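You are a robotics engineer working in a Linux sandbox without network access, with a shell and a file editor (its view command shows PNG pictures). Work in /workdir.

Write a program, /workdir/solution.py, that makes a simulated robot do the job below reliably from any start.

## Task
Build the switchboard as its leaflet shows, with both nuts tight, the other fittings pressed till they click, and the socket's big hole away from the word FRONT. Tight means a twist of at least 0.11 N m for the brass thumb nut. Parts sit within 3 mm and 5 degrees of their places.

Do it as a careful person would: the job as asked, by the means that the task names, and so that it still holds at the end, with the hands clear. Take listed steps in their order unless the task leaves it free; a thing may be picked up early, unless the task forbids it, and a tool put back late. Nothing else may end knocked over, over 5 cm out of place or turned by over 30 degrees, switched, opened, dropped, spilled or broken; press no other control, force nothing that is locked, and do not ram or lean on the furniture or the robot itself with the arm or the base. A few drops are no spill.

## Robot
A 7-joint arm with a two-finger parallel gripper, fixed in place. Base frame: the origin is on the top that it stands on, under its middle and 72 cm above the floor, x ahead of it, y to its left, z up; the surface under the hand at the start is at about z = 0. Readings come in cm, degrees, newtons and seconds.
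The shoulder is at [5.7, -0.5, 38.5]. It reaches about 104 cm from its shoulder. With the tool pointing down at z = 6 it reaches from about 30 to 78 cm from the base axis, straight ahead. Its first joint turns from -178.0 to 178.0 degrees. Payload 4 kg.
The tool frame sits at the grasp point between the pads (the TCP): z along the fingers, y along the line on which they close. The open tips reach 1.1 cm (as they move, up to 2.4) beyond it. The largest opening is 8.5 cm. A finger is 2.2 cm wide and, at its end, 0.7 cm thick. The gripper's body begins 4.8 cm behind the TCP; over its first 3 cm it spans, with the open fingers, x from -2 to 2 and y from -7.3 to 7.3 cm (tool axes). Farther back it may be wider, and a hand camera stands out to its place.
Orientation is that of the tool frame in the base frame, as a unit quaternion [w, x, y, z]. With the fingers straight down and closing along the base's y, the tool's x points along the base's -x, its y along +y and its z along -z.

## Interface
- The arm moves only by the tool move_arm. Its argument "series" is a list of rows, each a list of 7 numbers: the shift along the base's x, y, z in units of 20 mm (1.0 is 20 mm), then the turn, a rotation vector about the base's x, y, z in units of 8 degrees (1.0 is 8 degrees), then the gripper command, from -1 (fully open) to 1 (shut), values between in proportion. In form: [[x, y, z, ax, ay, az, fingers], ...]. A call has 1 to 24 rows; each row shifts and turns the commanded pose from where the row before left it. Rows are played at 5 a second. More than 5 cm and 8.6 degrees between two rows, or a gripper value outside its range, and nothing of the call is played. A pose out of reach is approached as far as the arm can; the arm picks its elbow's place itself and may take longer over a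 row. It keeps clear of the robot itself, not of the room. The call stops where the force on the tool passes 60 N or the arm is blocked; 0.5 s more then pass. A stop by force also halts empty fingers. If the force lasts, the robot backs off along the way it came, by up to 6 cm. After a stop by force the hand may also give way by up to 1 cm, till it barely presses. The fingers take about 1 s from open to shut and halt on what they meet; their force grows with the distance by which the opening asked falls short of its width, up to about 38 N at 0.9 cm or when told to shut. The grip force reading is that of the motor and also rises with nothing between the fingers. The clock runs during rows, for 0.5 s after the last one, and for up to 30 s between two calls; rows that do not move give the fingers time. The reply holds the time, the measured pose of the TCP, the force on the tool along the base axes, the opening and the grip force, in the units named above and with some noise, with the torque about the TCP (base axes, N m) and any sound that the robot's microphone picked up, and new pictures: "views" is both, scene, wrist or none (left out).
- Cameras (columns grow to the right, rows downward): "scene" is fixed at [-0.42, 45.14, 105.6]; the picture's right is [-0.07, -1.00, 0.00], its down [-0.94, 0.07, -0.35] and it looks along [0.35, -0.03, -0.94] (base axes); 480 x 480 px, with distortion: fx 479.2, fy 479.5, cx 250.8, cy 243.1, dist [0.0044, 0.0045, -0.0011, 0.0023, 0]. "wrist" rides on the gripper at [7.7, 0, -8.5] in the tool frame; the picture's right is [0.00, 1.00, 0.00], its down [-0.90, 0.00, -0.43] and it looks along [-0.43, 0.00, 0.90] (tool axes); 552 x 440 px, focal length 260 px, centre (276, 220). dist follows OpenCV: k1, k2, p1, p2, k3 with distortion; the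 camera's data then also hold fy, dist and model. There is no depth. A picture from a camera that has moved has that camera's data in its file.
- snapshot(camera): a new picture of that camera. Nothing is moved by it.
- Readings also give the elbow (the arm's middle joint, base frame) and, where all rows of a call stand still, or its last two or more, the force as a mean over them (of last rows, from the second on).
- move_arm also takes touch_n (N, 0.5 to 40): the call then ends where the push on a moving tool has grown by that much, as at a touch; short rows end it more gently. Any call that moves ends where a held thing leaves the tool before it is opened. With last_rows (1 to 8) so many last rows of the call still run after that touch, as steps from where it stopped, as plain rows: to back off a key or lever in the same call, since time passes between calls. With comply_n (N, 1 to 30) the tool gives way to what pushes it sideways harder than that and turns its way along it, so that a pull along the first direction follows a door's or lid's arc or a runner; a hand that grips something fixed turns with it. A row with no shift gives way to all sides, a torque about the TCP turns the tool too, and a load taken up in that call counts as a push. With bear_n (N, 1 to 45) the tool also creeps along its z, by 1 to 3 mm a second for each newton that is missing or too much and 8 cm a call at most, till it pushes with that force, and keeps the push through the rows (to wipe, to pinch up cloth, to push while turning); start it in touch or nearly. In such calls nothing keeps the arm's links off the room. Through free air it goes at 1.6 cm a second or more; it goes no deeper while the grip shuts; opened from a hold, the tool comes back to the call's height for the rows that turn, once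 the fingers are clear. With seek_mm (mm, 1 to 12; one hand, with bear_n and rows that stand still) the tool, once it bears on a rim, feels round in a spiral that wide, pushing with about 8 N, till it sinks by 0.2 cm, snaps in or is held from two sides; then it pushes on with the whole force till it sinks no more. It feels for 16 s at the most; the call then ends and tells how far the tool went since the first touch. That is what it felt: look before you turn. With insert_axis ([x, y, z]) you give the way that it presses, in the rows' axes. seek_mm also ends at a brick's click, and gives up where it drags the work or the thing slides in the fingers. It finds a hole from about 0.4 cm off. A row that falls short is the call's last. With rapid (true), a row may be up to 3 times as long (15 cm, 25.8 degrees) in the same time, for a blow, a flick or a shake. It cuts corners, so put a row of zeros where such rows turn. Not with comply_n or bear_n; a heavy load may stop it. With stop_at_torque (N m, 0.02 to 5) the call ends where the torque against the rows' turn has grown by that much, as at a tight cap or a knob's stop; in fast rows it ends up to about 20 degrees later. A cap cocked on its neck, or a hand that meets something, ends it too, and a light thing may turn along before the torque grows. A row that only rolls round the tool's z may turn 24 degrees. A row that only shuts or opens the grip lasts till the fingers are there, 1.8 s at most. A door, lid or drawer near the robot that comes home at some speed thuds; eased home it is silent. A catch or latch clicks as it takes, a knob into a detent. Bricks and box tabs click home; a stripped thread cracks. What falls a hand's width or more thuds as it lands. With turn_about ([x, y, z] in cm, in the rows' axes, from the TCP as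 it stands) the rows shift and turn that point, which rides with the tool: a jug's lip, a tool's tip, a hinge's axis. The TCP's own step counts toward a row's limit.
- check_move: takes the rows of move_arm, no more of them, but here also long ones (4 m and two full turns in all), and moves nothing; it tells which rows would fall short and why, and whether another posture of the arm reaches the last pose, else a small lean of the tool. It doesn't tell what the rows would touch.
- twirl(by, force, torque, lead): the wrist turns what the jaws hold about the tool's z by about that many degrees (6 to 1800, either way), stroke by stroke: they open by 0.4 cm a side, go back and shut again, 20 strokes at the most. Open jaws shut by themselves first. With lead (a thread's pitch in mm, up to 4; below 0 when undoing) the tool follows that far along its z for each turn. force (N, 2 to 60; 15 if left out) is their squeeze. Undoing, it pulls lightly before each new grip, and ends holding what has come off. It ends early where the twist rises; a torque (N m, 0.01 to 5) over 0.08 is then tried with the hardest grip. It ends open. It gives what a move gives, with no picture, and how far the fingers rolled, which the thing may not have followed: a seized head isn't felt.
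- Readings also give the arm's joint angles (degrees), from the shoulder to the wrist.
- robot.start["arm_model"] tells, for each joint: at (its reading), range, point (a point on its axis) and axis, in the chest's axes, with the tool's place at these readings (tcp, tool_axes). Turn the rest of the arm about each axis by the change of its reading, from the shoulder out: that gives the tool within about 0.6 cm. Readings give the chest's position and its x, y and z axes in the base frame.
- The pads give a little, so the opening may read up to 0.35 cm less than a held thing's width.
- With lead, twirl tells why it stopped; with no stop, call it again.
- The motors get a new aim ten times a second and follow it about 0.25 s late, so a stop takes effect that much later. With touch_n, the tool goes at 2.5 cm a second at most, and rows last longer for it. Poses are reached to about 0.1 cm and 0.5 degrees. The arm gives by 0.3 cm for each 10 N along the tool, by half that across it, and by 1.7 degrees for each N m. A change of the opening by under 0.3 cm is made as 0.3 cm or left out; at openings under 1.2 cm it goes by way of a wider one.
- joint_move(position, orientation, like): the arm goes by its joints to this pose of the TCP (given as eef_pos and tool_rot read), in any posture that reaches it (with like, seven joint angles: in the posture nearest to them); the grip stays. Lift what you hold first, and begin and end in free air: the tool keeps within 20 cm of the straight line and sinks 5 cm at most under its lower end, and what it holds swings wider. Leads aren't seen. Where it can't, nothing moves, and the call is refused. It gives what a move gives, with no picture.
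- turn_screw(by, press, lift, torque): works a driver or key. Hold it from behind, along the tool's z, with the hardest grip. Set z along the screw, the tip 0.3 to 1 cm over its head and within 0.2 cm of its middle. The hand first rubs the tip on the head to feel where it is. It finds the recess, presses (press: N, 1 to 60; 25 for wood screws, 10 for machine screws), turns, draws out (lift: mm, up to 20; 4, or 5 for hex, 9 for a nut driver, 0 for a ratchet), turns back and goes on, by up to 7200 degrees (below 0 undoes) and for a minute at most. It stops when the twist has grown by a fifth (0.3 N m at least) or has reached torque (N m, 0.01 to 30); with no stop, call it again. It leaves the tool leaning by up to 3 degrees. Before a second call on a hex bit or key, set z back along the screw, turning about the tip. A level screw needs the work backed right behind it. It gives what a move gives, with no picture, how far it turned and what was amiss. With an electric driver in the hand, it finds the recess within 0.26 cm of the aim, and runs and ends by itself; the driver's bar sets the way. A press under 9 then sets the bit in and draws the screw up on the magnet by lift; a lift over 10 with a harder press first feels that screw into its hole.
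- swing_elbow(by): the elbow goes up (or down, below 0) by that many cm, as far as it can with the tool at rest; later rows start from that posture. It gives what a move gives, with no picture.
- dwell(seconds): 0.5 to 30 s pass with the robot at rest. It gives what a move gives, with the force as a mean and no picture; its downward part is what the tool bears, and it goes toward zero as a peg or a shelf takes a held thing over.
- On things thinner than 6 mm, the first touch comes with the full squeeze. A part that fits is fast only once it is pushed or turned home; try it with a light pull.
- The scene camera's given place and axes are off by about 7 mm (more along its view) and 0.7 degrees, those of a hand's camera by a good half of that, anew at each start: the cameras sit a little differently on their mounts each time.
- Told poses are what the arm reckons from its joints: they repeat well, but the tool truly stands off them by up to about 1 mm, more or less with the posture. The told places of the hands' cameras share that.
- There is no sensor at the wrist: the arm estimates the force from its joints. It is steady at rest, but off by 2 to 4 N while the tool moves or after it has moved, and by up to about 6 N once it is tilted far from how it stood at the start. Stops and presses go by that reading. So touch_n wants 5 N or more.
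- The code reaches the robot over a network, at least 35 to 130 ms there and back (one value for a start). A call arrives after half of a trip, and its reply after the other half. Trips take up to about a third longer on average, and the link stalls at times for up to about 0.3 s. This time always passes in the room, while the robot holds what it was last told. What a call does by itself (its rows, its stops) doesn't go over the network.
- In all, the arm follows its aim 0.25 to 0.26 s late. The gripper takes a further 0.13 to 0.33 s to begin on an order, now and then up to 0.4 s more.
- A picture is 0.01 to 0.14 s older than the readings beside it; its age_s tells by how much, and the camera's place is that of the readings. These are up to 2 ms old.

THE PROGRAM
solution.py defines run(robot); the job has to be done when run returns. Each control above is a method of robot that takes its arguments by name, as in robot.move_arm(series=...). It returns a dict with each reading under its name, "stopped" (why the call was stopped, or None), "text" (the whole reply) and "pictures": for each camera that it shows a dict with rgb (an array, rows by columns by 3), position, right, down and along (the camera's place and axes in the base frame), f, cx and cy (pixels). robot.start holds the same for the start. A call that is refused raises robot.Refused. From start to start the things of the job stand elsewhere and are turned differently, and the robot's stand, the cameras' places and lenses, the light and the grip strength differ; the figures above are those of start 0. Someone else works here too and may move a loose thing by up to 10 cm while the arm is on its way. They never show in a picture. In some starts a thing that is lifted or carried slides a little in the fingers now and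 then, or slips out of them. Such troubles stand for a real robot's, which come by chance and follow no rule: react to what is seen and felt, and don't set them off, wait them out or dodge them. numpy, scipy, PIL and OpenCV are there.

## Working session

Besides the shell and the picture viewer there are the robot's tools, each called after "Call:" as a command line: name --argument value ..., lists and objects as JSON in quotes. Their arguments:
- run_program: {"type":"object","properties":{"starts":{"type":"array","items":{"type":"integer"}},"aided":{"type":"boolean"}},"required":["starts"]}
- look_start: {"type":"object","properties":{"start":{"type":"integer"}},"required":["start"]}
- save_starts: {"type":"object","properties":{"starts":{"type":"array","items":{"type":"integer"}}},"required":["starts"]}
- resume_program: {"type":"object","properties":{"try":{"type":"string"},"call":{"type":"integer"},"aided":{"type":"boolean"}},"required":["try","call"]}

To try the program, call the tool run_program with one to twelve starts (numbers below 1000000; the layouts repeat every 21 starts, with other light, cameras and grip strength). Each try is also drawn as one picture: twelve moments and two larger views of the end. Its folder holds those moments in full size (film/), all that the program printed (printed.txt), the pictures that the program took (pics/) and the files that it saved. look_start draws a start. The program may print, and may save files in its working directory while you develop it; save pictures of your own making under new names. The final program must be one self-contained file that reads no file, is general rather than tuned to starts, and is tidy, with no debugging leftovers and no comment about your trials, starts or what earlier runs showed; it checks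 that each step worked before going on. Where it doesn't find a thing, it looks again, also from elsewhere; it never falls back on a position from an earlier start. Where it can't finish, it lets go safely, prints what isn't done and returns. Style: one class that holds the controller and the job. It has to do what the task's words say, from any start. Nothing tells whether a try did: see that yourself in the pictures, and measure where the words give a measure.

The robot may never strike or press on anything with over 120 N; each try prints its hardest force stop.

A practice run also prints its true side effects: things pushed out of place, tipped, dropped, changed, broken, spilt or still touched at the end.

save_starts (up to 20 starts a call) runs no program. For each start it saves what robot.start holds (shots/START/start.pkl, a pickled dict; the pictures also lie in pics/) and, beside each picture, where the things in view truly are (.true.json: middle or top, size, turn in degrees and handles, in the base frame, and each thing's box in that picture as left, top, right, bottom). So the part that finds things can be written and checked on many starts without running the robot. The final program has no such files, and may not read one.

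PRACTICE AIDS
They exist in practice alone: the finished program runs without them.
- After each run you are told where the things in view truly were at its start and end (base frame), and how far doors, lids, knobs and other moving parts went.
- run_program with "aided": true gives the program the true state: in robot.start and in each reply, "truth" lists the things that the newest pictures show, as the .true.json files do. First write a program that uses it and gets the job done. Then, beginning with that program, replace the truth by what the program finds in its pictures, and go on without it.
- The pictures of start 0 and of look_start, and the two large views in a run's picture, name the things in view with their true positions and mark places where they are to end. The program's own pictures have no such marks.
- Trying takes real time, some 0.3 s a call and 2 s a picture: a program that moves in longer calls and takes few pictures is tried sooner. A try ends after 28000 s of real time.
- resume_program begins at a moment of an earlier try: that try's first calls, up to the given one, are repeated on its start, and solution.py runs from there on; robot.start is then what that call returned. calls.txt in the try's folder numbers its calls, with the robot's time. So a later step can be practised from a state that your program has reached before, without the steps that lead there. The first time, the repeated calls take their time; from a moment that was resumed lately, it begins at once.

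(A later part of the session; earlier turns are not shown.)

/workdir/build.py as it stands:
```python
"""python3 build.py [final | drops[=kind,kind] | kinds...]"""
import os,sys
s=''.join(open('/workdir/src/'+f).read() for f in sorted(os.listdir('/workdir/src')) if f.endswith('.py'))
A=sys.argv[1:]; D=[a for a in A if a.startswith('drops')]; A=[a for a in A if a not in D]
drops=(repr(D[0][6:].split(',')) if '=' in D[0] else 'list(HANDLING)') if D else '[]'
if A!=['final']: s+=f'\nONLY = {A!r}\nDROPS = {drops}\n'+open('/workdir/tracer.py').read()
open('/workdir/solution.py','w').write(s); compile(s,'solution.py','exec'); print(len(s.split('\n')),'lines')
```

```bash
cd /workdir && cat src/g_job.py
```

```text
# ---------------------------------------------------------------------------------------------
# The controller and the job

ATTEMPTS = 8
WORK_RADIUS = 55
ASSEMBLY_SPREAD = (.3, .3, .06, .05, .05, .6)
HOLD_SPREAD = (.15, .06, .1, .4, 1.5, .6)


class SwitchboardBuilder:
    """Surveys the table, then fetches, lines up and fits the parts in the leaflet's order.

    A step that goes wrong raises a RuntimeError; the hand is then freed and the step begun again.
    """

    def __init__(self, robot):
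        self.robot = robot
        self.reply = robot.start
        self.aim = self.tool = self.measured_pose()
        self.opening = OPEN
        self.lens, self.wood = np.eye(4), None
        self.free = blank_map()
        self.distances = distances_of(self.free)
        self.base = self.grid = self.held = self.grasp = self.lost = None
        self.loose, self.hints, self.decoys, self.blocks = [], [], [], []
        self.refused = np.zeros((0, 4, 4))
        self.steps = list(LEAFLET)
        self.module_widths = []
        self.clicks = self.pops = 0
        self.doubts = []

    # ----- Talking to the robot

    def measured_pose(self):
        w, x, y, z = self.reply['tool_rot']
        return pose(Rotation.from_quat([x, y, z, w]).as_matrix(), self.reply['eef_pos'])

    def height_over(self, frame):
        return self.tool[2, 3] - frame[2, 3]

    def call(self, control, **arguments):
        """Runs a control, and notes where the tool is, what was heard and whether the part is still held."""
        self.reply = getattr(self.robot, control)(**arguments)
        self.tool = self.measured_pose()
        text = self.reply['text']
        self.listen(text)
        if self.reply['stopped'] or 'out of reach' in text or control != 'move_arm' or 'bear_n' in arguments:
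            self.aim = self.tool
        if self.held:
            self.held.pose = self.tool @ self.grasp.hold
            if self.reply['grip_width'] < .5 * self.grasp.width or 'left the tool' in (self.reply['stopped'] or ''):
                self.lost, self.held = self.held, None
                raise RuntimeError(f'the {self.lost.kind} slipped out of the fingers')
        return not self.reply['stopped'] and 'out of reach' not in text

    def listen(self, text):
        """Counts the catches that have taken, and those that have let go again."""
        sounds = ' '.join(line for line in text.split('\n') if line.startswith('heard'))
        self.clicks += sounds.count('snap') + sounds.count('click')
        self.pops += sounds.count('pop')

    def rows_to(self, path, step=4.9, angle=8.5):
        rows, start = [], self.aim
        fingers = float(np.clip(1 - 2 * self.opening / OPEN, -1, 1))
        for end, length in zip(path, np.broadcast_to(step, len(path))):
            shift, rotation = end[:3, 3] - start[:3, 3], turn_between(start, end)
            count = int(np.ceil(max(norm(shift) / length, norm(rotation) / angle, 1e-6)))
            rows += [[*(shift / count / 2).tolist(), *(rotation / count / 8).tolist(), fingers]] * count
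            start = end
        return rows

    def move(self, path, step=4.9, rest=0, look=False, **guards):
        """Moves the tool along some poses and rests for some rows; tells whether it got to the end."""
        rows = self.rows_to([*path, *[path[-1]] * (3 if look else rest)], step if np.isscalar(step) else
                            [*step, *[1] * (3 if look else rest)])
        self.aim = path[-1]
        for first in range(0, len(rows), 24):
            views = {'views': 'wrist'} if look and first + 24 >= len(rows) else {}
            if not self.call('move_arm', series=rows[first:first + 24], **views, **guards):
                return False
        return True

    def set_fingers(self, opening):
        self.opening = opening
        self.move([self.aim], rest=2)

    def settle(self, goal):
        """Brings the tool's measured pose, not just its aim, to a goal."""
        self.move([goal], step=1.2, rest=2)
        if not within(self.tool, shifted(goal, Z * self.height_over(goal)), .03, .2):
            self.move([goal @ inv(self.tool) @ self.aim], step=1.2, rest=2)

    def picture(self):
        """The picture of the last call, or else a new one."""
        if 'wrist' not in self.reply.get('pictures', {}):
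            self.move([self.aim], look=True)
        return develop(self.reply['pictures']['wrist'], self.tool, self.reply['grip_width'], self.lens, self.wood)

    def in_reach(self, path):
        picked = np.unique(np.linspace(0, len(path) - 1, 22).round().astype(int))
        rows = self.rows_to([path[index] for index in picked], 99, 179)
        text = self.robot.check_move(series=rows)['text']
        self.listen(text)
        return 'every row is in reach' in text

    # ----- Getting about

    def roots(self):
        return [root for root in (self.base, self.grid) if root]

    def assembly(self):
        return [member for root in self.roots() for member in [root, *root.riders]]

    def scenery(self, but=None):
        return [thing for thing in self.assembly() + self.loose if thing is not but]

    def room(self, tools, opening, but=None, load=np.zeros((0, 4))):
        return clearance(tools, opening, self.distances, self.scenery(but) + self.blocks, load)

    def room_on(self, path):
        """The room along a path for the hand as it is now, with the table counted in."""
        load = part_balls(self.held, self.grasp.hold) if self.held else np.zeros((0, 4))
        opening = self.grasp.width if self.held else max(self.opening, self.reply['grip_width'])
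        lowest = np.minimum(table_room(path, opening), carried(path, load[:, :3])[..., 2].min(1, initial=99))
        return np.minimum(self.room(path, opening, load=load), np.minimum(lowest, path[:, 2, 3] - 2) + .5)

    def effort(self, tools):
        """The strain of some poses, raised near those that have turned out to be out of reach."""
        apart = norm((tools[:, None] - self.refused) * [1.6, 1.6, 1.6, .25], axis=(2, 3))
        return strain(tools) + 80 * np.exp(-apart).sum(1)

    def whereabouts(self):
        """The aim in polar terms, with the twist counted as far round as the joints have gone."""
        here, joints = polar(self.aim[None])[0], self.reply['joint angles']
        here[5] += 360 * round((joints[4] + joints[6] - here[5]) / 360)
        return here

    def routes(self, goal):
        """The best ways to a pose in polar terms, with the room along them: up, perhaps inwards, over and down."""
        ends = np.array([self.whereabouts(), goal])
        pulls = [np.outer(which, pull) for which in ((1, 0), (0, 1), (1, 1))
                 for pull in ((0, -10), (0, -22), (9, -14), (-9, -14), (0, 8))]
        highest, options, routes = ends[:, 2].max(), [], []
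        for floor, rise, pair in product((0, highest), (0, 3, 7, 13, 24), [np.zeros((2, 2)), *pulls]):
            tops = ends.copy()
            tops[:, 2] = np.minimum(np.maximum(ends[:, 2], floor) + rise, max(highest, 36))
            corners = np.array([ends[0], tops[0], *(tops + np.c_[pair, np.zeros((2, 4))]), tops[1], ends[1]])
            options.append((norm(np.diff(corners[:, :3], axis=0), axis=1).sum() / 4, corners))
        for length, corners in sorted(options, key=lambda option: option[0]):
            if len(routes) > 2 and length > routes[0][0] + 4:
                break
            path = trace(corners)
            room = self.room_on(path)
            away = norm(path[:, None, :3, 3] - path[[0, -1], :3, 3], axis=2)
            lack = np.minimum((room[[0, -1]] + .25 * away).min(1), 2.5) - room
            cost = length + 10 * (np.maximum(lack, 0) ** 2).sum() + 100 * (strain(path[1:]) >= 50).sum()
            routes = sorted(routes + [(cost, path, room)], key=lambda route: route[0])
        return [route[1:] for route in routes[:12] if route[0] < routes[0][0] + 40]

    def raise_elbow(self):
        """Brings the elbow back up when it has drifted aside, unless that would straighten the wrist."""
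        sunk = forearm(self.aim[None])[1][0, 2] - self.reply['elbow'][2]
        if sunk > 2 and droop(self.aim[None])[0] > 15 and self.reply['joint angles'][5] > 0:
            self.call('swing_elbow', by=40)

    def unwind(self):
        """Brings the arm into its plain posture; tells whether it was out of it."""
        _, _, swivel, _, roll, bend, _ = self.reply['joint angles']
        if max(abs(swivel), abs(roll)) < 12 and bend > 25:
            return False
        azimuth, *_, twist = self.whereabouts()
        azimuth = np.clip(azimuth, -85, 85)
        stages = from_polar(np.array([[azimuth, radius, height, 0, 0, np.clip(twist, -120, 120)]
                                      for radius, height in ((42, 16), (36, 16), (48, 16), (40, 28))]))
        low = stages[:3][self.room_on(stages[:3]) > 2.5]
        for stage in [*low[:1], stages[3]]:
            if self.follow_route(stage):
                self.call('swing_elbow', by=40)
                return True
        self.move(self.routes(np.array([azimuth, 28, 31, 0, -29, twist]))[0][0])
        x, y, z, w = Rotation.from_matrix(self.aim[:3, :3]).as_quat()
        with suppress(self.robot.Refused):
            self.call('joint_move', position=self.aim[:3, 3].tolist(), orientation=[w, x, y, z],
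                      like=[float(angle) for angle in (azimuth, 8, 0, 128, 0, 15, wrap(twist))])
        return True

    def follow_route(self, goal, then=(), look=False):
        """Takes the best route that suits the arm's joints as they are; tells whether there is one."""
        routes = self.routes(polar(goal[None])[0])
        costs = []
        for path, _ in routes:
            if min(costs, default=np.inf) > len(costs) or len(costs) < 3:
                costs.append(posture_cost(self.reply['joint angles'], np.array([*path, *then]), self.distances))
        for index in np.argsort(costs + np.arange(len(costs)))[:3]:
            path, room = routes[index]
            if costs[index] < 50 and self.in_reach([*path, *then]):
                if not self.move(path, np.where(room < 1.5, 2.5, 4.9), look=look):
                    raise RuntimeError('the arm was stopped on its way')
                return True
        return False

    def travel(self, goal, then=(), look=False):
        """Goes round the obstacles to a pose from which some further poses are in reach; tells whether it could."""
        self.raise_elbow()
        if self.follow_route(goal, then, look) or (self.unwind() and self.follow_route(goal, then, look)):
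            return True
        self.refused = np.array([*self.refused, [goal, *then][bool(then)]])
        return False

    def look_from(self, eye, point, heading=None):
        """Takes a picture of a point from as near to an eye's place, and to a heading, as there is room."""
        tools, costs = [], []
        inward = (SHOULDER - point) * [1, 1, 0] / norm((SHOULDER - point)[:2])
        for turned, pitch, rise, pull in product(range(0, 360, 30), (0, 20, 40, 60), (0, 7, 15), (0, 8, 18, 30, -10)):
            axes = tool_axes(turned, pitch)
            place = eye + Z * rise + inward * pull
            ray = (point - place) @ axes
            if ray[2] > 0 and -.55 < ray[0] / ray[2] < .1 and abs(ray[1]) < .6 * ray[2]:
                tools.append(pose(axes, place - axes @ CAMERA))
                costs.append(rise + 1.5 * abs(pull) + (0 if heading is None else abs(wrap(turned - heading)) / 8))
        tools = np.array(tools)
        costs += (squeeze_cost(np.minimum(self.room(tools, OPEN), tools[:, 2, 3] - 9), 3)
                  + norm((polar(tools) - self.whereabouts())[:, 3:], axis=1) / 40)
        self.opening = OPEN
        for _ in range(8):
            if self.travel(tools[(costs + self.effort(tools)).argmin()], look=True):
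                return self.picture()
        raise RuntimeError('a view is out of reach')

    # ----- Finding the parts

    def look_around(self, offset):
        """Takes pictures of the table from an outer and an inner arc; a view that is barred is tried again later."""
        scene = self.robot.start['pictures']['scene']
        middle = bearing(scene['position'] - scene['along'] * scene['position'][2] / scene['along'][2] - SHOULDER)
        azimuths = np.linspace(max(middle + offset - 62, -92), min(middle + offset + 54, 92), 4)
        if self.whereabouts()[0] > azimuths.mean():
            azimuths = azimuths[::-1]
        goals, pictures = [], []
        for radius, height, pitch, arc in ((47, 44, 33, azimuths), (36, 41, 5, azimuths[::-1])):
            for azimuth in arc:
                axes = tool_axes(azimuth, pitch)
                eye = SHOULDER * [1, 1, 0] + turn(Z * azimuth) @ [radius, 0, height]
                goals.append(polar(pose(axes, eye - axes @ CAMERA)[None])[0])
        self.move([shifted(self.aim, Z * max(0, 33 - self.aim[2, 3]))])
        for goal in goals:
            if self.move(trace(np.array([self.whereabouts(), goal])), look=True):
                pictures.append(self.picture())
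            elif len(goals) < 14:
                goals.append(goal)
        return pictures or [self.picture()]

    def survey(self, attempt):
        """Looks over the table, measures the base and lists the parts."""
        pictures = self.look_around(offset=(0, -18, 18, -60, 60)[attempt % 5])
        self.wood = table_tone(np.vstack([tones_of(picture.rgb)[::2, ::2] for picture in pictures]))
        pictures = [develop(picture.shot, picture.tool, picture.opening, self.lens, self.wood) for picture in pictures]
        long_parts = []
        for kind in LONG:
            long_parts += filter(None, [find_long(kind, pictures, long_parts, SHOULDER + 20 * X, 62)])
        long_parts = [part for part in long_parts if part.trust > LIKELY / 2]
        if not long_parts or long_parts[0].kind != 'base':
            raise RuntimeError('the base is not in sight')
        self.base, *self.loose = long_parts
        self.calibrate(pictures, (5, 4, 3, 2))
        self.update_map(pictures)
        self.calibrate(pictures + self.study_base(), (4, 3, 2, 2))
        self.take_stock(pictures, middle_of(self.base), WORK_RADIUS + 10)
        clear_over_leaflet(self.free, self.base.pose)
        self.distances = distances_of(self.free)

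    def calibrate(self, pictures, reaches):
        """Finds how the camera sits on the hand, from the edges of the long parts."""
        self.lens = fit_edges(pictures, self.scenery(), ON_TABLE, reaches=reaches, lens=self.lens)
        for picture in pictures:
            mount(picture, self.lens)

    def update_map(self, pictures):
        for picture in pictures:
            carve(self.free, picture, self.scenery())
        self.distances = distances_of(self.free)

    def study_base(self):
        """Looks at the base from both sides, and turns its frame so that FRONT is at the front."""
        pictures = []
        for attempt in range(3):
            frame = self.base.pose
            ends = sorted((1, -1), key=lambda end: -self.aim[:3, 0] @ frame[:3, 0] * end)
< truncated lines 290-544 >
... opening_for(self.grasp.width)
        spots = np.array([SHOULDER * [1, 1, 0] + turn(Z * azimuth) @ X * radius
                          for radius in range(30, 68, 5) for azimuth in range(-90, 91, 5)])
        room = room_at(spots + 2 * Z, self.distances, self.scenery() + self.blocks)
        costs = (norm(spots - middle_of(part), axis=1) + norm(spots - middle_of(self.base), axis=1)) / 12
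        costs += 3 * np.maximum(9 - room, 0)
        chosen = [index for index in np.argsort(costs) if room[index] > 3.5][:60 if part.kind in LONG else 25]
        rest_cost = rest_costs(part.kind, hold[None], opening)[0]
        tilt, quarters = rests_of(part.kind)[rest_cost.argmin()]
        frames = np.array([level(*spots[index], yaw) @ resting(part.kind, tilt)
                           for index in chosen for yaw in range(0, 360, 20)])
        tools = frames @ inv(hold)
        starts = np.array([backed_off(tool, 5) for tool in tools])
        room = np.minimum(self.room(tools, opening, load=part_balls(part, hold)), self.room(starts, opening))
        costs = (np.repeat(costs[chosen], 18) + np.maximum(self.effort(tools), strain(starts)) + squeeze_cost(room, 2.5)
                 + norm((polar(tools) - self.whereabouts())[:, 3:], axis=1) / 40)
        options, here = [], self.whereabouts()
        for _ in range(30):
            index = costs.argmin()
            onward = self.plan_grasp(new_thing(part.kind, frames[index]), x)
            route = trace(np.array([here, here + [0, 0, 5, 0, 0, 0], *polar(np.array([starts[index], tools[index]]))]))
            awkward = min(posture_cost(self.reply['joint angles'], route, self.distances), 50) / 4
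            later = (onward.cost if onward else 999) + awkward
            options.append((costs[index] + later, index))
            if later < 100 * quarters + 22 + 12 * (quarters > 0) + len(options):
                break
            costs[index % 18::18] += 2
            costs[index] = np.inf
        return tools[min(options)[1]]

    def set_down(self, x):
        """Sets the held part down on the table, and notes where it stands.

        An early touch may be a thing in the way; if it comes again elsewhere, the part hangs low in the fingers.
        """
        part, slack = self.held, 1.2
        for _ in range(12):
            place = self.plan_set_down(x)
            if not self.travel(shifted(place, 2.5 * Z), then=[place, backed_off(place, 5)]):
                continue
            self.move([shifted(place, -.1 * Z)], step=.4, touch_n=7)
            if self.height_over(place) < slack:
                part.pose = place @ self.grasp.hold
                self.loose.append(part)
                self.let_go(opening_for(self.grasp.width))
                return
            slack = self.height_over(place) + .6
            self.blocks.append(new_thing('socket', level(*middle_of(part)[:2])))
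            self.move([shifted(self.aim, 3 * Z)], step=1.5)
        raise RuntimeError(f'there is no place to set the {part.kind} down')

    # ----- Fitting

    def measure_hold(self, picture):
        """Measures how the part sits in the fingers, where it may have slid; tells whether it could."""
        pivot = self.tool @ pose(position=Z * (tip_reach(self.grasp.width) - .4))
        start, axes = self.tool @ self.grasp.first_hold, tool_axes(bearing(self.tool[:3, 0]))
        guesses = []
        for offset in product((0, .3, -.3), (0,), (0, .45, .9)):
            guess = new_thing(self.held.kind, shifted(start, axes @ offset))
            fit_edges([picture], [guess], HOLD_SPREAD, axes=axes, reaches=(5, 3, 2))
            motion = inv(pivot) @ guess.pose @ inv(start) @ pivot
            aside, _, out = motion[:3, 3]
            guess.trust = guess.agreement - .38 * abs(aside) - max(-.6 * out, .33 * out) - .5 * abs(motion[0, 2])
            guesses.append(guess)
        best = max(guesses, key=lambda guess: guess.trust)
        self.held.pose, self.held.agreement, self.grasp.hold = best.pose, best.agreement, inv(self.tool) @ best.pose
        return best.agreement > .2

    def line_up(self, kind, x):
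        """Brings the held part over its place, by what the camera shows of both; returns the tool's pose at home."""
        way = HANDLING[kind]
        lift = Z * (way.hover - way.seat)
        seats = self.seats(kind, x, self.grasp.hold)
        for _ in seats:
            seat = seats[(self.seat_costs(kind, seats, self.grasp.opening)
                          + np.abs(polar(seats)[:, 5] - self.whereabouts()[5]) / 40).argmin()]
            if self.travel(shifted(seat, lift), then=[seat], look=True):
                break
        else:
            raise RuntimeError(f'the place of the {kind} is out of reach')
        for _ in range(4):
            picture = self.picture()
            if not self.measure_hold(picture):
                raise RuntimeError(f'the {kind} has shifted in the fingers')
            if read_lens([picture], self.held).kind != kind:
                raise RuntimeError(f'the part in the hand is no {kind}')
            if not self.follow_assembly([picture]):
                self.find_assembly()
            seats = self.seats(kind, x, self.grasp.hold)
            seat = min(seats, key=lambda seat: difference(seat, self.tool)[1])
            if -seat[2, 2] < np.cos(np.radians(way.lean + 14)):
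                raise RuntimeError(f'the {kind} has turned in the fingers')
            if within(self.tool, shifted(seat, lift), .5, 2.5):
                return seat
            if within(self.tool, shifted(seat, lift), 2, 30):
                self.move([shifted(seat, lift)], step=1.2, look=True)
            elif not self.travel(shifted(seat, lift), then=[seat], look=True):
                break
        raise RuntimeError(f'the {kind} could not be lined up')

    def find_assembly(self):
        """Finds the base after it has been moved, and carries over what is on it."""
        self.move([shifted(self.aim, 14 * Z)], look=True)
        pictures, before = [self.picture()], self.base.pose
        guesses = [new_thing('base', before @ level(x, y, 0, yaw))
                   for x, y, yaw in product(range(-8, 9, 8), range(-8, 9, 8), range(-30, 31, 5))]
        masks = [unexplained(pictures[0], [self.held] if self.held else [])]
        best = max((match(pictures, masks, guesses[k:k + 13], 5)[0] for k in range(0, len(guesses), 13)),
                   key=lambda guess: guess.score)
        self.place_assembly([best.pose] * 2)
        if not (self.follow_assembly(pictures) and self.follow_assembly(pictures)):
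            raise RuntimeError('the base is not where it was')

    def feel_for_place(self):
        self.move([self.aim], rest=2, bear_n=10, seek_mm=4, insert_axis=[0, 0, -1])

    def insert(self, kind, seat):
        """Lowers the part into its place, feeling for it if it meets the rim; tells whether it went in."""
        way = HANDLING[kind]
        gap = way.mouth - way.seat
        above, slack = shifted(seat, Z * (gap + .35)), min(.6 * gap, .6)
        self.move([shifted(seat, Z * self.height_over(seat))], step=1.2)
        if not self.move([above], step=.5, touch_n=10):
            return False
        self.settle(above)
        self.move([shifted(self.aim, -Z * (gap + .5))], step=.25, touch_n=7)
        if self.height_over(seat) > slack:
            self.feel_for_place()
        return self.height_over(seat) <= slack

    def push(self, force, depth):
        """Pushes down till the force is there, then eases off."""
        if self.move([shifted(self.aim, -Z * depth)], step=.15, touch_n=force):
            self.move([self.tool], rest=1)

    def push_in_grip(self, seat, forces):
        """Pushes the held part with growing force; tells whether it has clicked."""
        for force in forces:
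            if not self.latched():
                self.push(force, self.height_over(seat) + force / 15)
        return self.latched()

    def snap_in(self, seat):
        """Pushes home a part that may be resting on a rim too low to feel; tells whether it has clicked."""
        if not self.push_in_grip(seat, (20, 28)):
            self.feel_for_place()
        return self.push_in_grip(seat, (28,))

    def latched(self):
        return self.clicks > self.pops

    def press(self, part, force):
        """Presses on a fitted part with the finger tips; tells whether it sits in its place."""
        contact = part.pose @ part.contact
        above = shifted(contact, 3.4 * Z)
        self.opening = HANDLING[part.kind].presser
        if not within(self.aim, above, 8, 20) and not self.travel(above, then=[contact]):
            return False
        self.move([shifted(self.aim, Z * max((above - self.aim)[2, 3], 0)), above], step=2, rest=4)
        self.move([shifted(contact, -.1 * Z)], step=.4, touch_n=6)
        self.push(force, self.height_over(contact) + 2)
        height = self.height_over(contact)
        self.move([above], step=1.5)
        return abs(height) < .5

    def press_home(self, kind, seat):
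        """Presses a part till it clicks, first in the grip, then from above; tells whether it is in its place."""
        part = self.held
        if kind not in SHALLOW:
            self.push_in_grip(seat, (20, 28))
        part.pose = seat @ self.grasp.hold
        part.contact = inv(part.pose) @ pressing_pose(part, seat[:3, :3])
        self.let_go(self.grasp.width + 1.2)
        seated = True
        for force in (30, 36, 40, 40):
            if not self.latched() or self.pops and force == 30:
                seated = self.press(part, force)
        if self.pops and self.grid:
            for rank, neighbour in enumerate(reversed(self.grid.riders)):
                if not (rank and self.latched()):
                    self.press(neighbour, 30)
        return seated or self.latched()

    def twirl(self, way):
        """Turns the nut on (1) or off (-1) till the twist rises or it comes free; returns the angle."""
        angle, height = 0, self.tool[2, 3]
        for _ in range(5):
            self.call('twirl', by=1800 * way, force=15, lead=NUT_PITCH * 10 * way, torque=.2)
            angle += abs(self.reply['fingers rolled'])
            if self.reply['stopped']:
                break
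            followed = way * NUT_PITCH * min(angle / 360, NUT_TURNS)
            self.move([shifted(self.tool, Z * (height - followed - self.tool[2, 3]))], rest=1)
        return angle

    def tighten(self, seat):
        """Lets the nut sit on its stud, and twirls it down; tells whether it got tight at the thread's end.

        A nut that binds early or never gets tight is taken off again.
        """
        nut, self.held, width = self.held, None, self.grasp.width
        self.set_fingers(width + .9)
        frame = level(*nut.pose[:2, 3], HANDLING['nut'].seat)
        start = pose(tool_axes(bearing(seat[:3, 0])), frame[:3, 3] + Z * (.25 + tip_reach(width)))
        self.settle(start)
        tight = self.twirl(1) > .7 * NUT_TURNS * 360 and 'rose to the torque' in (self.reply['stopped'] or '')
        if not tight:
            self.twirl(-1)
            if abs(self.reply['grip_width'] - width) < .3:
                self.held, self.opening = nut, 0
                self.grasp.hold = self.grasp.first_hold = inv(start) @ frame
                raise RuntimeError('the nut does not run down its stud')
        self.let_go(width + 1.2)
        return tight

    def fit(self, kind, x):
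        """Fits the held part and adds it to the assembly."""
        part, way = self.held, HANDLING[kind]
        self.clicks = self.pops = 0
        for tries_left in (2, 1, 0):
            seat = self.line_up(kind, x)
            if self.insert(kind, seat) and (kind not in SHALLOW or self.snap_in(seat) or not tries_left):
                break
            self.move([shifted(self.aim, Z * (way.hover - way.seat - self.height_over(seat)))], step=.8)
        else:
            raise RuntimeError(f'the {kind} does not go in')
        if kind == 'grid':
            if self.height_over(seat) > .3:
                raise RuntimeError('the grid does not go down')
            self.let_go(self.grasp.width + 1.2)
            self.grid = part
            part.pose = self.base.pose @ level(0, 0, RIM)
            return
        if not (self.tighten(seat) if kind == 'nut' else self.press_home(kind, seat)):
            self.lost = part
            raise RuntimeError(f'the {kind} is not fast')
        if kind == 'nut':
            part.pose = self.base.pose @ level(x, 0, GRID_TOP)
        elif not self.latched():
            self.doubts.append(kind)
        (self.base if kind in ('terminal', 'nut') else self.grid).riders.append(part)

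    # ----- The job

    def free_hand(self, x=0):
        """Lifts the hand out of whatever it was doing, and sets down what it holds."""
        if self.aim[2, 3] < 13:
            self.move([shifted(backed_off(self.aim, 0 if self.held else 3), 3 * Z)], step=.5, touch_n=25)
        if self.held:
            self.set_down(x)

    def complete(self, kind, x, attempt):
        """Fetches and fits one part."""
        if attempt % 3 == 0:
            self.refused = self.refused[:0]
        if attempt:
            self.free_hand(x)
        self.fetch(kind, x)
        self.fit(kind, x)

    def persist(self, task, *arguments):
        """Does a task, beginning again after each setback; tells whether it got done."""
        for attempt in range(ATTEMPTS):
            try:
                task(*arguments, attempt)
                return True
            except (RuntimeError, self.robot.Refused) as error:
                print(f'Setback: {error}.')
        return False

    def withdraw(self, attempt):
        """Leaves the hand empty and clear of the work; what can't be set down elsewhere is lowered where it is."""
        if self.held and attempt > 2:
            self.held = None
            self.move([shifted(self.aim, -Z * self.aim[2, 3])], step=.5, touch_n=7)
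            self.let_go(opening_for(self.grasp.width))
        self.free_hand()
        azimuth = np.clip(self.whereabouts()[0], -80, 80)
        places = from_polar(np.array([[azimuth, radius, 28, 0, 0, 0] for radius in (42, 36, 50)]))
        if self.base and not any(self.travel(place) for place in places):
            self.move([shifted(self.aim, 5 * Z)], step=1.5)

    def build(self):
        """Does the job as far as it can be done, and tells how far that is."""
        if self.persist(self.survey):
            while self.steps and self.persist(self.complete, *self.steps[0]):
                self.steps.pop(0)
        self.persist(self.withdraw)
        if self.steps:
            print(f'Not fitted: {", ".join(kind for kind, _ in self.steps)}.')
        if self.doubts:
            print(f'In place, but no click was heard: {", ".join(self.doubts)}.')
        if not self.steps and not self.doubts:
            print('The switchboard is built.')


def run(robot):
    SwitchboardBuilder(robot).build()
```

```bash
cd /workdir && python3 build.py final && sed -n 286,548p src/g_job.py
```

```text
1904 lines
        pictures = []
        for attempt in range(3):
            frame = self.base.pose
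            ends = sorted((1, -1), key=lambda end: -self.aim[:3, 0] @ frame[:3, 0] * end)
            for end, side in zip(ends, (1, -1) if attempt % 2 else (-1, 1)):
                eye = apply(frame, [5 * end, (7 + 2 * attempt) * side, 23])
                pictures.append(self.look_from(eye, middle_of(self.base), bearing(frame[:3, 0] * end)))
            self.follow_assembly(pictures[-2:])
            front, back = np.nan_to_num([lettering(pictures, self.base, side) for side in (-1, 1)], nan=.2)
            if abs(front - back) > .12:
                if back > front:
                    self.base.pose = self.base.pose @ level(0, 0, 0, 180)
                return pictures
        raise RuntimeError('the word FRONT is not in sight')

    def missing(self, kind):
        """How many parts of a kind's family are still needed but not found."""
        family = family_of(kind)
        return sum(step[0] in family for step in self.steps) - sum(part.kind in family for part in self.loose)

    def on_table(self, point):
        """Whether bare table has been seen next to a point that the arm can get to."""
        column, row = np.rint(cell_of(point)).astype(int)
        bare = self.free[0, max(row - 9, 0):row + 10, max(column - 9, 0):column + 10].sum()
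        return abs(bearing(point - SHOULDER)) < 110 and bare > 40

    def take_stock(self, pictures, centre, radius, tumbled=False):
        """Adds the missing parts that some pictures show near a place; doubtful ones are kept as hints."""
        found = [find_long(kind, pictures, self.scenery(), centre, min(radius, 60))
                 for kind in LONG[1:] if self.missing(kind) > 0]
        kinds = [kind for kind in HANDLING if kind not in LONG and self.missing(kind) > 0]
        if kinds:
            self.update_map(pictures)
            masks = [unexplained(picture, self.scenery()) for picture in pictures]
            found += [identify(pictures, masks, self.scenery(), spot, kinds, tumbled)
                      for spot in find_spots(pictures, masks, centre, radius) if self.on_table(spot)]
        found = [part for part in found if part and not stands_at(self.blocks, part)]
        for part in found:
            part.trust -= max(norm(middle_of(part) - middle_of(self.base)) - WORK_RADIUS, 0) / 20
        for part in sorted(found, key=lambda part: -part.trust):
            if not stands_at(self.loose, part) and (part.trust > SURE or not stands_at(self.decoys, part)):
                if part.trust > LIKELY and self.missing(part.kind) > 0:
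                    self.loose.append(part)
                elif part.trust > 0:
                    self.hints.append(part)
        self.update_map(pictures)

    def forget(self, part):
        self.loose = [other for other in self.loose if other is not part]

    def candidates(self, kind):
        """The loose parts that may be of a kind, likeliest and nearest first."""
        parts = [part for part in self.loose
                 if part.kind == kind or (part.kind in family_of(kind) and part.pose[2, 2] < .9)]
        return sorted(parts, key=lambda part: (part.kind != kind, part.pose[2, 2] < .9,
                                               norm(middle_of(part) - self.aim[:3, 3])))

    def search(self, kind, x):
        """Looks for a part where it was lost, at doubtful spots, all over the table and last on the assembly."""
        family = family_of(kind)
        if self.missing(kind) <= 0:
            self.hints = [part for part in self.loose if part.kind in family] + self.hints
            self.loose = [part for part in self.loose if part.kind not in family]
        leads = [*filter(None, [self.lost]), *[hint for hint in self.hints if hint.kind in family][:3]]
        self.lost, self.hints = None, [hint for hint in self.hints if hint.kind not in family]
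        places = [middle_of(part) * [1, 1, 0] for part in leads]
        middle, first = bearing(middle_of(self.base) - SHOULDER), [*places, self.aim[:3, 3]][0]
        sweep = [SHOULDER * [1, 1, 0] + turn(Z * azimuth) @ X * radius
                 for radius, spacing in ((24, 40), (50, 26), (75, 20))
                 for azimuth in np.arange(middle - 80, middle + 81, spacing) if abs(azimuth) < 102]
        missing = self.missing(kind)
        for place in places + sorted(filter(self.on_table, sweep), key=lambda place: norm(place - first)):
            across = turn(Z * bearing(place - SHOULDER)) @ Y
            pictures = [self.look_from(place + 28 * Z + side * across, place) for side in (-7, 7)]
            self.follow_assembly(pictures)
            self.take_stock(pictures, place, 24, tumbled=True)
            if self.missing(kind) < missing and self.candidates(kind):
                return
        if kind not in LONG and self.comb_assembly(kind, first):
            self.set_down(x)
        if not self.candidates(kind):
            raise RuntimeError(f'the {kind} is not in sight')

    def comb_assembly(self, kind, near):
        """Closes the fingers all along the top of the assembly; tells whether they have caught a part lying on it."""
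        frame = self.base.pose
        boxes = [apply(inv(frame) @ thing.pose, thing.shape.corners) for thing in self.assembly()[1:]]
        for x in sorted(range(-10, 11, 2), key=lambda x: norm(apply(frame, X * x) - near)):
            top = max([RIM] + [box[:, 2].max() for box in boxes if box[:, 0].min() - 1.3 < x < box[:, 0].max() + 1.3])
            rest = frame @ level(x, 0, top)
            tools = np.array([rest @ pose(tool_axes(heading), Z * (tip_reach(0) + .3)) for heading in (0, 180)])
            tool = tools[self.effort(tools).argmin()]
            self.opening = OPEN
            if self.travel(shifted(tool, 5 * Z), then=[tool]) and self.move([tool], step=.5, touch_n=10):
                self.set_fingers(0)
                if self.reply['grip_width'] > 1:
                    self.held = new_thing(kind, rest)
                    self.grasp = SimpleNamespace(hold=inv(tool) @ rest, width=self.reply['grip_width'])
                    return self.move([shifted(tool, 5 * Z)], step=.5)
            self.let_go(OPEN)
        return False

    def recognise(self, part):
        """Measures a part from close by; if it isn't there any more, looks round it and returns None."""
        pictures, others = [self.picture()], self.scenery(but=part)
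        masks = [unexplained(pictures[0], others)]
        self.forget(part)
        seen = new_thing(part.kind, part.pose)
        fit_edges(pictures, [seen], ON_TABLE, others, reaches=(7, 4, 3, 2))
        appraise(pictures, masks, seen)
        if part.kind in LONG:
            seen.trust = seen.agreement + min(seen.quality, .6) - seen.crowding
        else:
            tumbled = bool(seen.trust < SURE or (part.kind not in NARROW and part.pose[2, 2] < .9))
            rival = identify(pictures, masks, others, middle_of(part), family_of(part.kind), tumbled)
            lead = 1.03 if rival and rival.kind == seen.kind else .9
            if rival and (seen.trust < LIKELY or merit(rival) > lead * merit(seen)):
                seen = rival
        if seen.trust > LIKELY - .2 * (part.kind == 'nut') or (seen.agreement > .5 and stands_at(self.decoys, seen)):
            self.loose.append(read_lens(pictures, seen))
            return seen
        self.decoys.append(part)
        missing = self.missing(part.kind)
        self.take_stock(pictures, middle_of(part), 14)
        self.lost = part if self.missing(part.kind) == missing else None
        return None

    def place_assembly(self, frames):
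        """Puts the base and the grid, with all that is on them, level at two poses."""
        for root, frame, height in zip(self.roots(), frames, (0, RIM)):
            move_thing(root, level(*frame[:2, 3], height, bearing(frame[:3, 0])) @ inv(root.pose))

    def follow_assembly(self, pictures):
        """Measures the base and the grid anew, as they slide a little under the work; tells whether they are there.

        Their edges repeat along the board, so the fit is begun from several places along it.
        """
        roots = self.roots()
        before, fits = [root.pose for root in roots], []
        for slide in np.linspace(-.8, .8, 9):
            self.place_assembly([before[-1] @ level(slide, 0)] * 2)
            fit_edges(pictures, roots, ASSEMBLY_SPREAD, [self.held] if self.held else [], reaches=(5, 3, 2))
            agreement = (roots[0].agreement + 2 * roots[-1].agreement) / 3
            fits.append((agreement - .02 * abs(slide), [root.pose for root in roots]))
        agreement, frames = max(fits, key=lambda fit: fit[0])
        self.place_assembly(frames if agreement > .4 else before)
        return agreement > .4

    # ----- Taking and setting down

    def seats(self, kind, x, hold):
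        """The tool's poses that put a part, held so, home."""
        carrier = self.base if kind in ('terminal', 'grid', 'nut') else self.grid
        home = carrier.pose @ level(x, 0, HANDLING[kind].seat - carrier.pose[2, 3])
        spins = ONE_WAY if kind in NARROW else HANDLING[kind].spins
        return np.array([home @ level(0, 0, 0, spin) for spin in spins]) @ inv(hold)

    def seat_costs(self, kind, seats, opening):
        way = HANDLING[kind]
        high = level(0, 0, way.hover - way.seat + 2) @ seats
        return (np.maximum(self.effort(seats), strain(high))
                + squeeze_cost(clearance(seats, opening, self.distances, []), 2))

    def plan_grasp(self, part, x):
        """The best way to take a part: so that it can be fitted, else so that it can be set down better."""
        grasps = grasps_of(part)
        tools = np.array([grasp.tool for grasp in grasps])
        holds = np.array([grasp.hold for grasp in grasps])
        starts = np.array([backed_off(tool) for tool in tools])
        costs = np.maximum(self.effort(tools), strain(starts))
        costs[(costs >= 50) | (table_room(tools, OPEN) < .6)] = np.inf
        costs += ([grasp.pitch ** 2 / 250 + abs(grasp.skew) for grasp in grasps]
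                  + norm((polar(starts) - self.whereabouts())[:, 3:], axis=1) / 30)
        onward = rest_costs(part.kind, holds, OPEN).min(1)
        for index in np.flatnonzero(costs < np.inf):
            grasp = grasps[index]
            if grasp.final:
                cost = self.seat_costs(part.kind, self.seats(part.kind, x, grasp.hold), grasp.opening).min()
                grasp.final = cost < 50
                onward[index] = cost if grasp.final else onward[index]
        costs += onward
        best = None
        for index in np.argsort(costs)[:150]:
            if costs[index] == np.inf or (best and costs[index] >= best.cost):
                break
            grasp = grasps[index]
            approach = np.array([backed_off(grasp.tool, gap) for gap in (0, 2, 4.5, STAND_OFF)])
            room = self.room(approach, grasp.opening, part).min()
            if room < .5 and (tight := self.room(approach, grasp.opening - .8, part).min()) > room + .1:
                grasp.opening, room = grasp.opening - .8, tight
            grasp.cost = costs[index] + squeeze_cost(room) + 150 * (room < .1)
            if not best or grasp.cost < best.cost:
                best = grasp
        return best

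    def fetch(self, kind, x):
        """Ends with a part of a kind held so that it can be fitted."""
        for round_ in range(1, 25):
            if self.lost or not self.candidates(kind):
                self.search(kind, x)
            part = self.candidates(kind)[0]
            if round_ % 8 == 0:
                self.forget(part)
                self.lost = part
                continue
            grasp = self.plan_grasp(part, x)
            if not grasp:
                raise RuntimeError(f'the {kind} is out of reach')
            self.opening = grasp.opening
            if not self.travel(backed_off(grasp.tool), then=[grasp.tool], look=True):
                continue
            part = self.recognise(part)
            if not any(part is other for other in self.candidates(kind)):
                continue
            grasp = self.plan_grasp(part, x)
            near = grasp and within(self.aim, backed_off(grasp.tool), 3.5, 25)
            if near and self.in_reach([backed_off(grasp.tool, 5), grasp.tool]) and self.take(part, grasp):
                if grasp.final:
                    return
                self.set_down(x)
        raise RuntimeError(f'the {kind} could not be taken')

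    def take(self, part, grasp):
        """Closes the fingers on a part and lifts it; tells whether they hold what was expected."""
        self.opening = grasp.opening
        self.move([backed_off(grasp.tool, 5)], step=2.5)
        if not self.move([grasp.tool], step=.5, touch_n=10) and not within(self.tool, grasp.tool, .3, 3):
            self.refused = np.array([*self.refused, grasp.tool])
            raise RuntimeError(f'the fingers met something on the way to the {part.kind}')
        self.set_fingers(0)
        width = self.reply['grip_width']
        across = (part.kind == 'regulator' and grasp.final and self.module_widths
                  and width > np.median(self.module_widths) + .055)
        if across or not -.4 < width - grasp.width < (.25 if grasp.final else .7):
            part.pose = part.pose @ level(0, 0, 0, 90 * bool(across))
            self.let_go(grasp.opening)
            return False
        if part.kind in NARROW and grasp.final:
            self.module_widths.append(width)
        error = inv(self.tool) @ grasp.tool
        grasp.hold = grasp.first_hold = shifted(grasp.hold, error[:3, 3] * [1, 0, 1])
        self.forget(part)
        self.held, self.grasp = part, grasp
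        raised = shifted(self.aim, .8 * Z)
        self.move([raised, backed_off(raised, 2.5 / max(-raised[2, 2], .6))], step=1.5)
        if self.height_over(grasp.tool) < 1:
            self.blocks.append(part)
            self.let_go(grasp.opening)
        return bool(self.held)

    def let_go(self, opening):
        """Opens the fingers and draws them back."""
        self.held = None
        self.set_fingers(opening)
        self.move([shifted(backed_off(self.aim, 4), 1.5 * Z)], step=2)

    def plan_set_down(self, x):
        """Where to set the held part down: on bare table, upright if it can be, and easy to take again."""
        part, hold, opening = self.held, self.grasp.hold, opening_for(self.grasp.width)
        spots = np.array([SHOULDER * [1, 1, 0] + turn(Z * azimuth) @ X * radius
                          for radius in range(30, 68, 5) for azimuth in range(-90, 91, 5)])
        room = room_at(spots + 2 * Z, self.distances, self.scenery() + self.blocks)
        costs = (norm(spots - middle_of(part), axis=1) + norm(spots - middle_of(self.base), axis=1)) / 12
```

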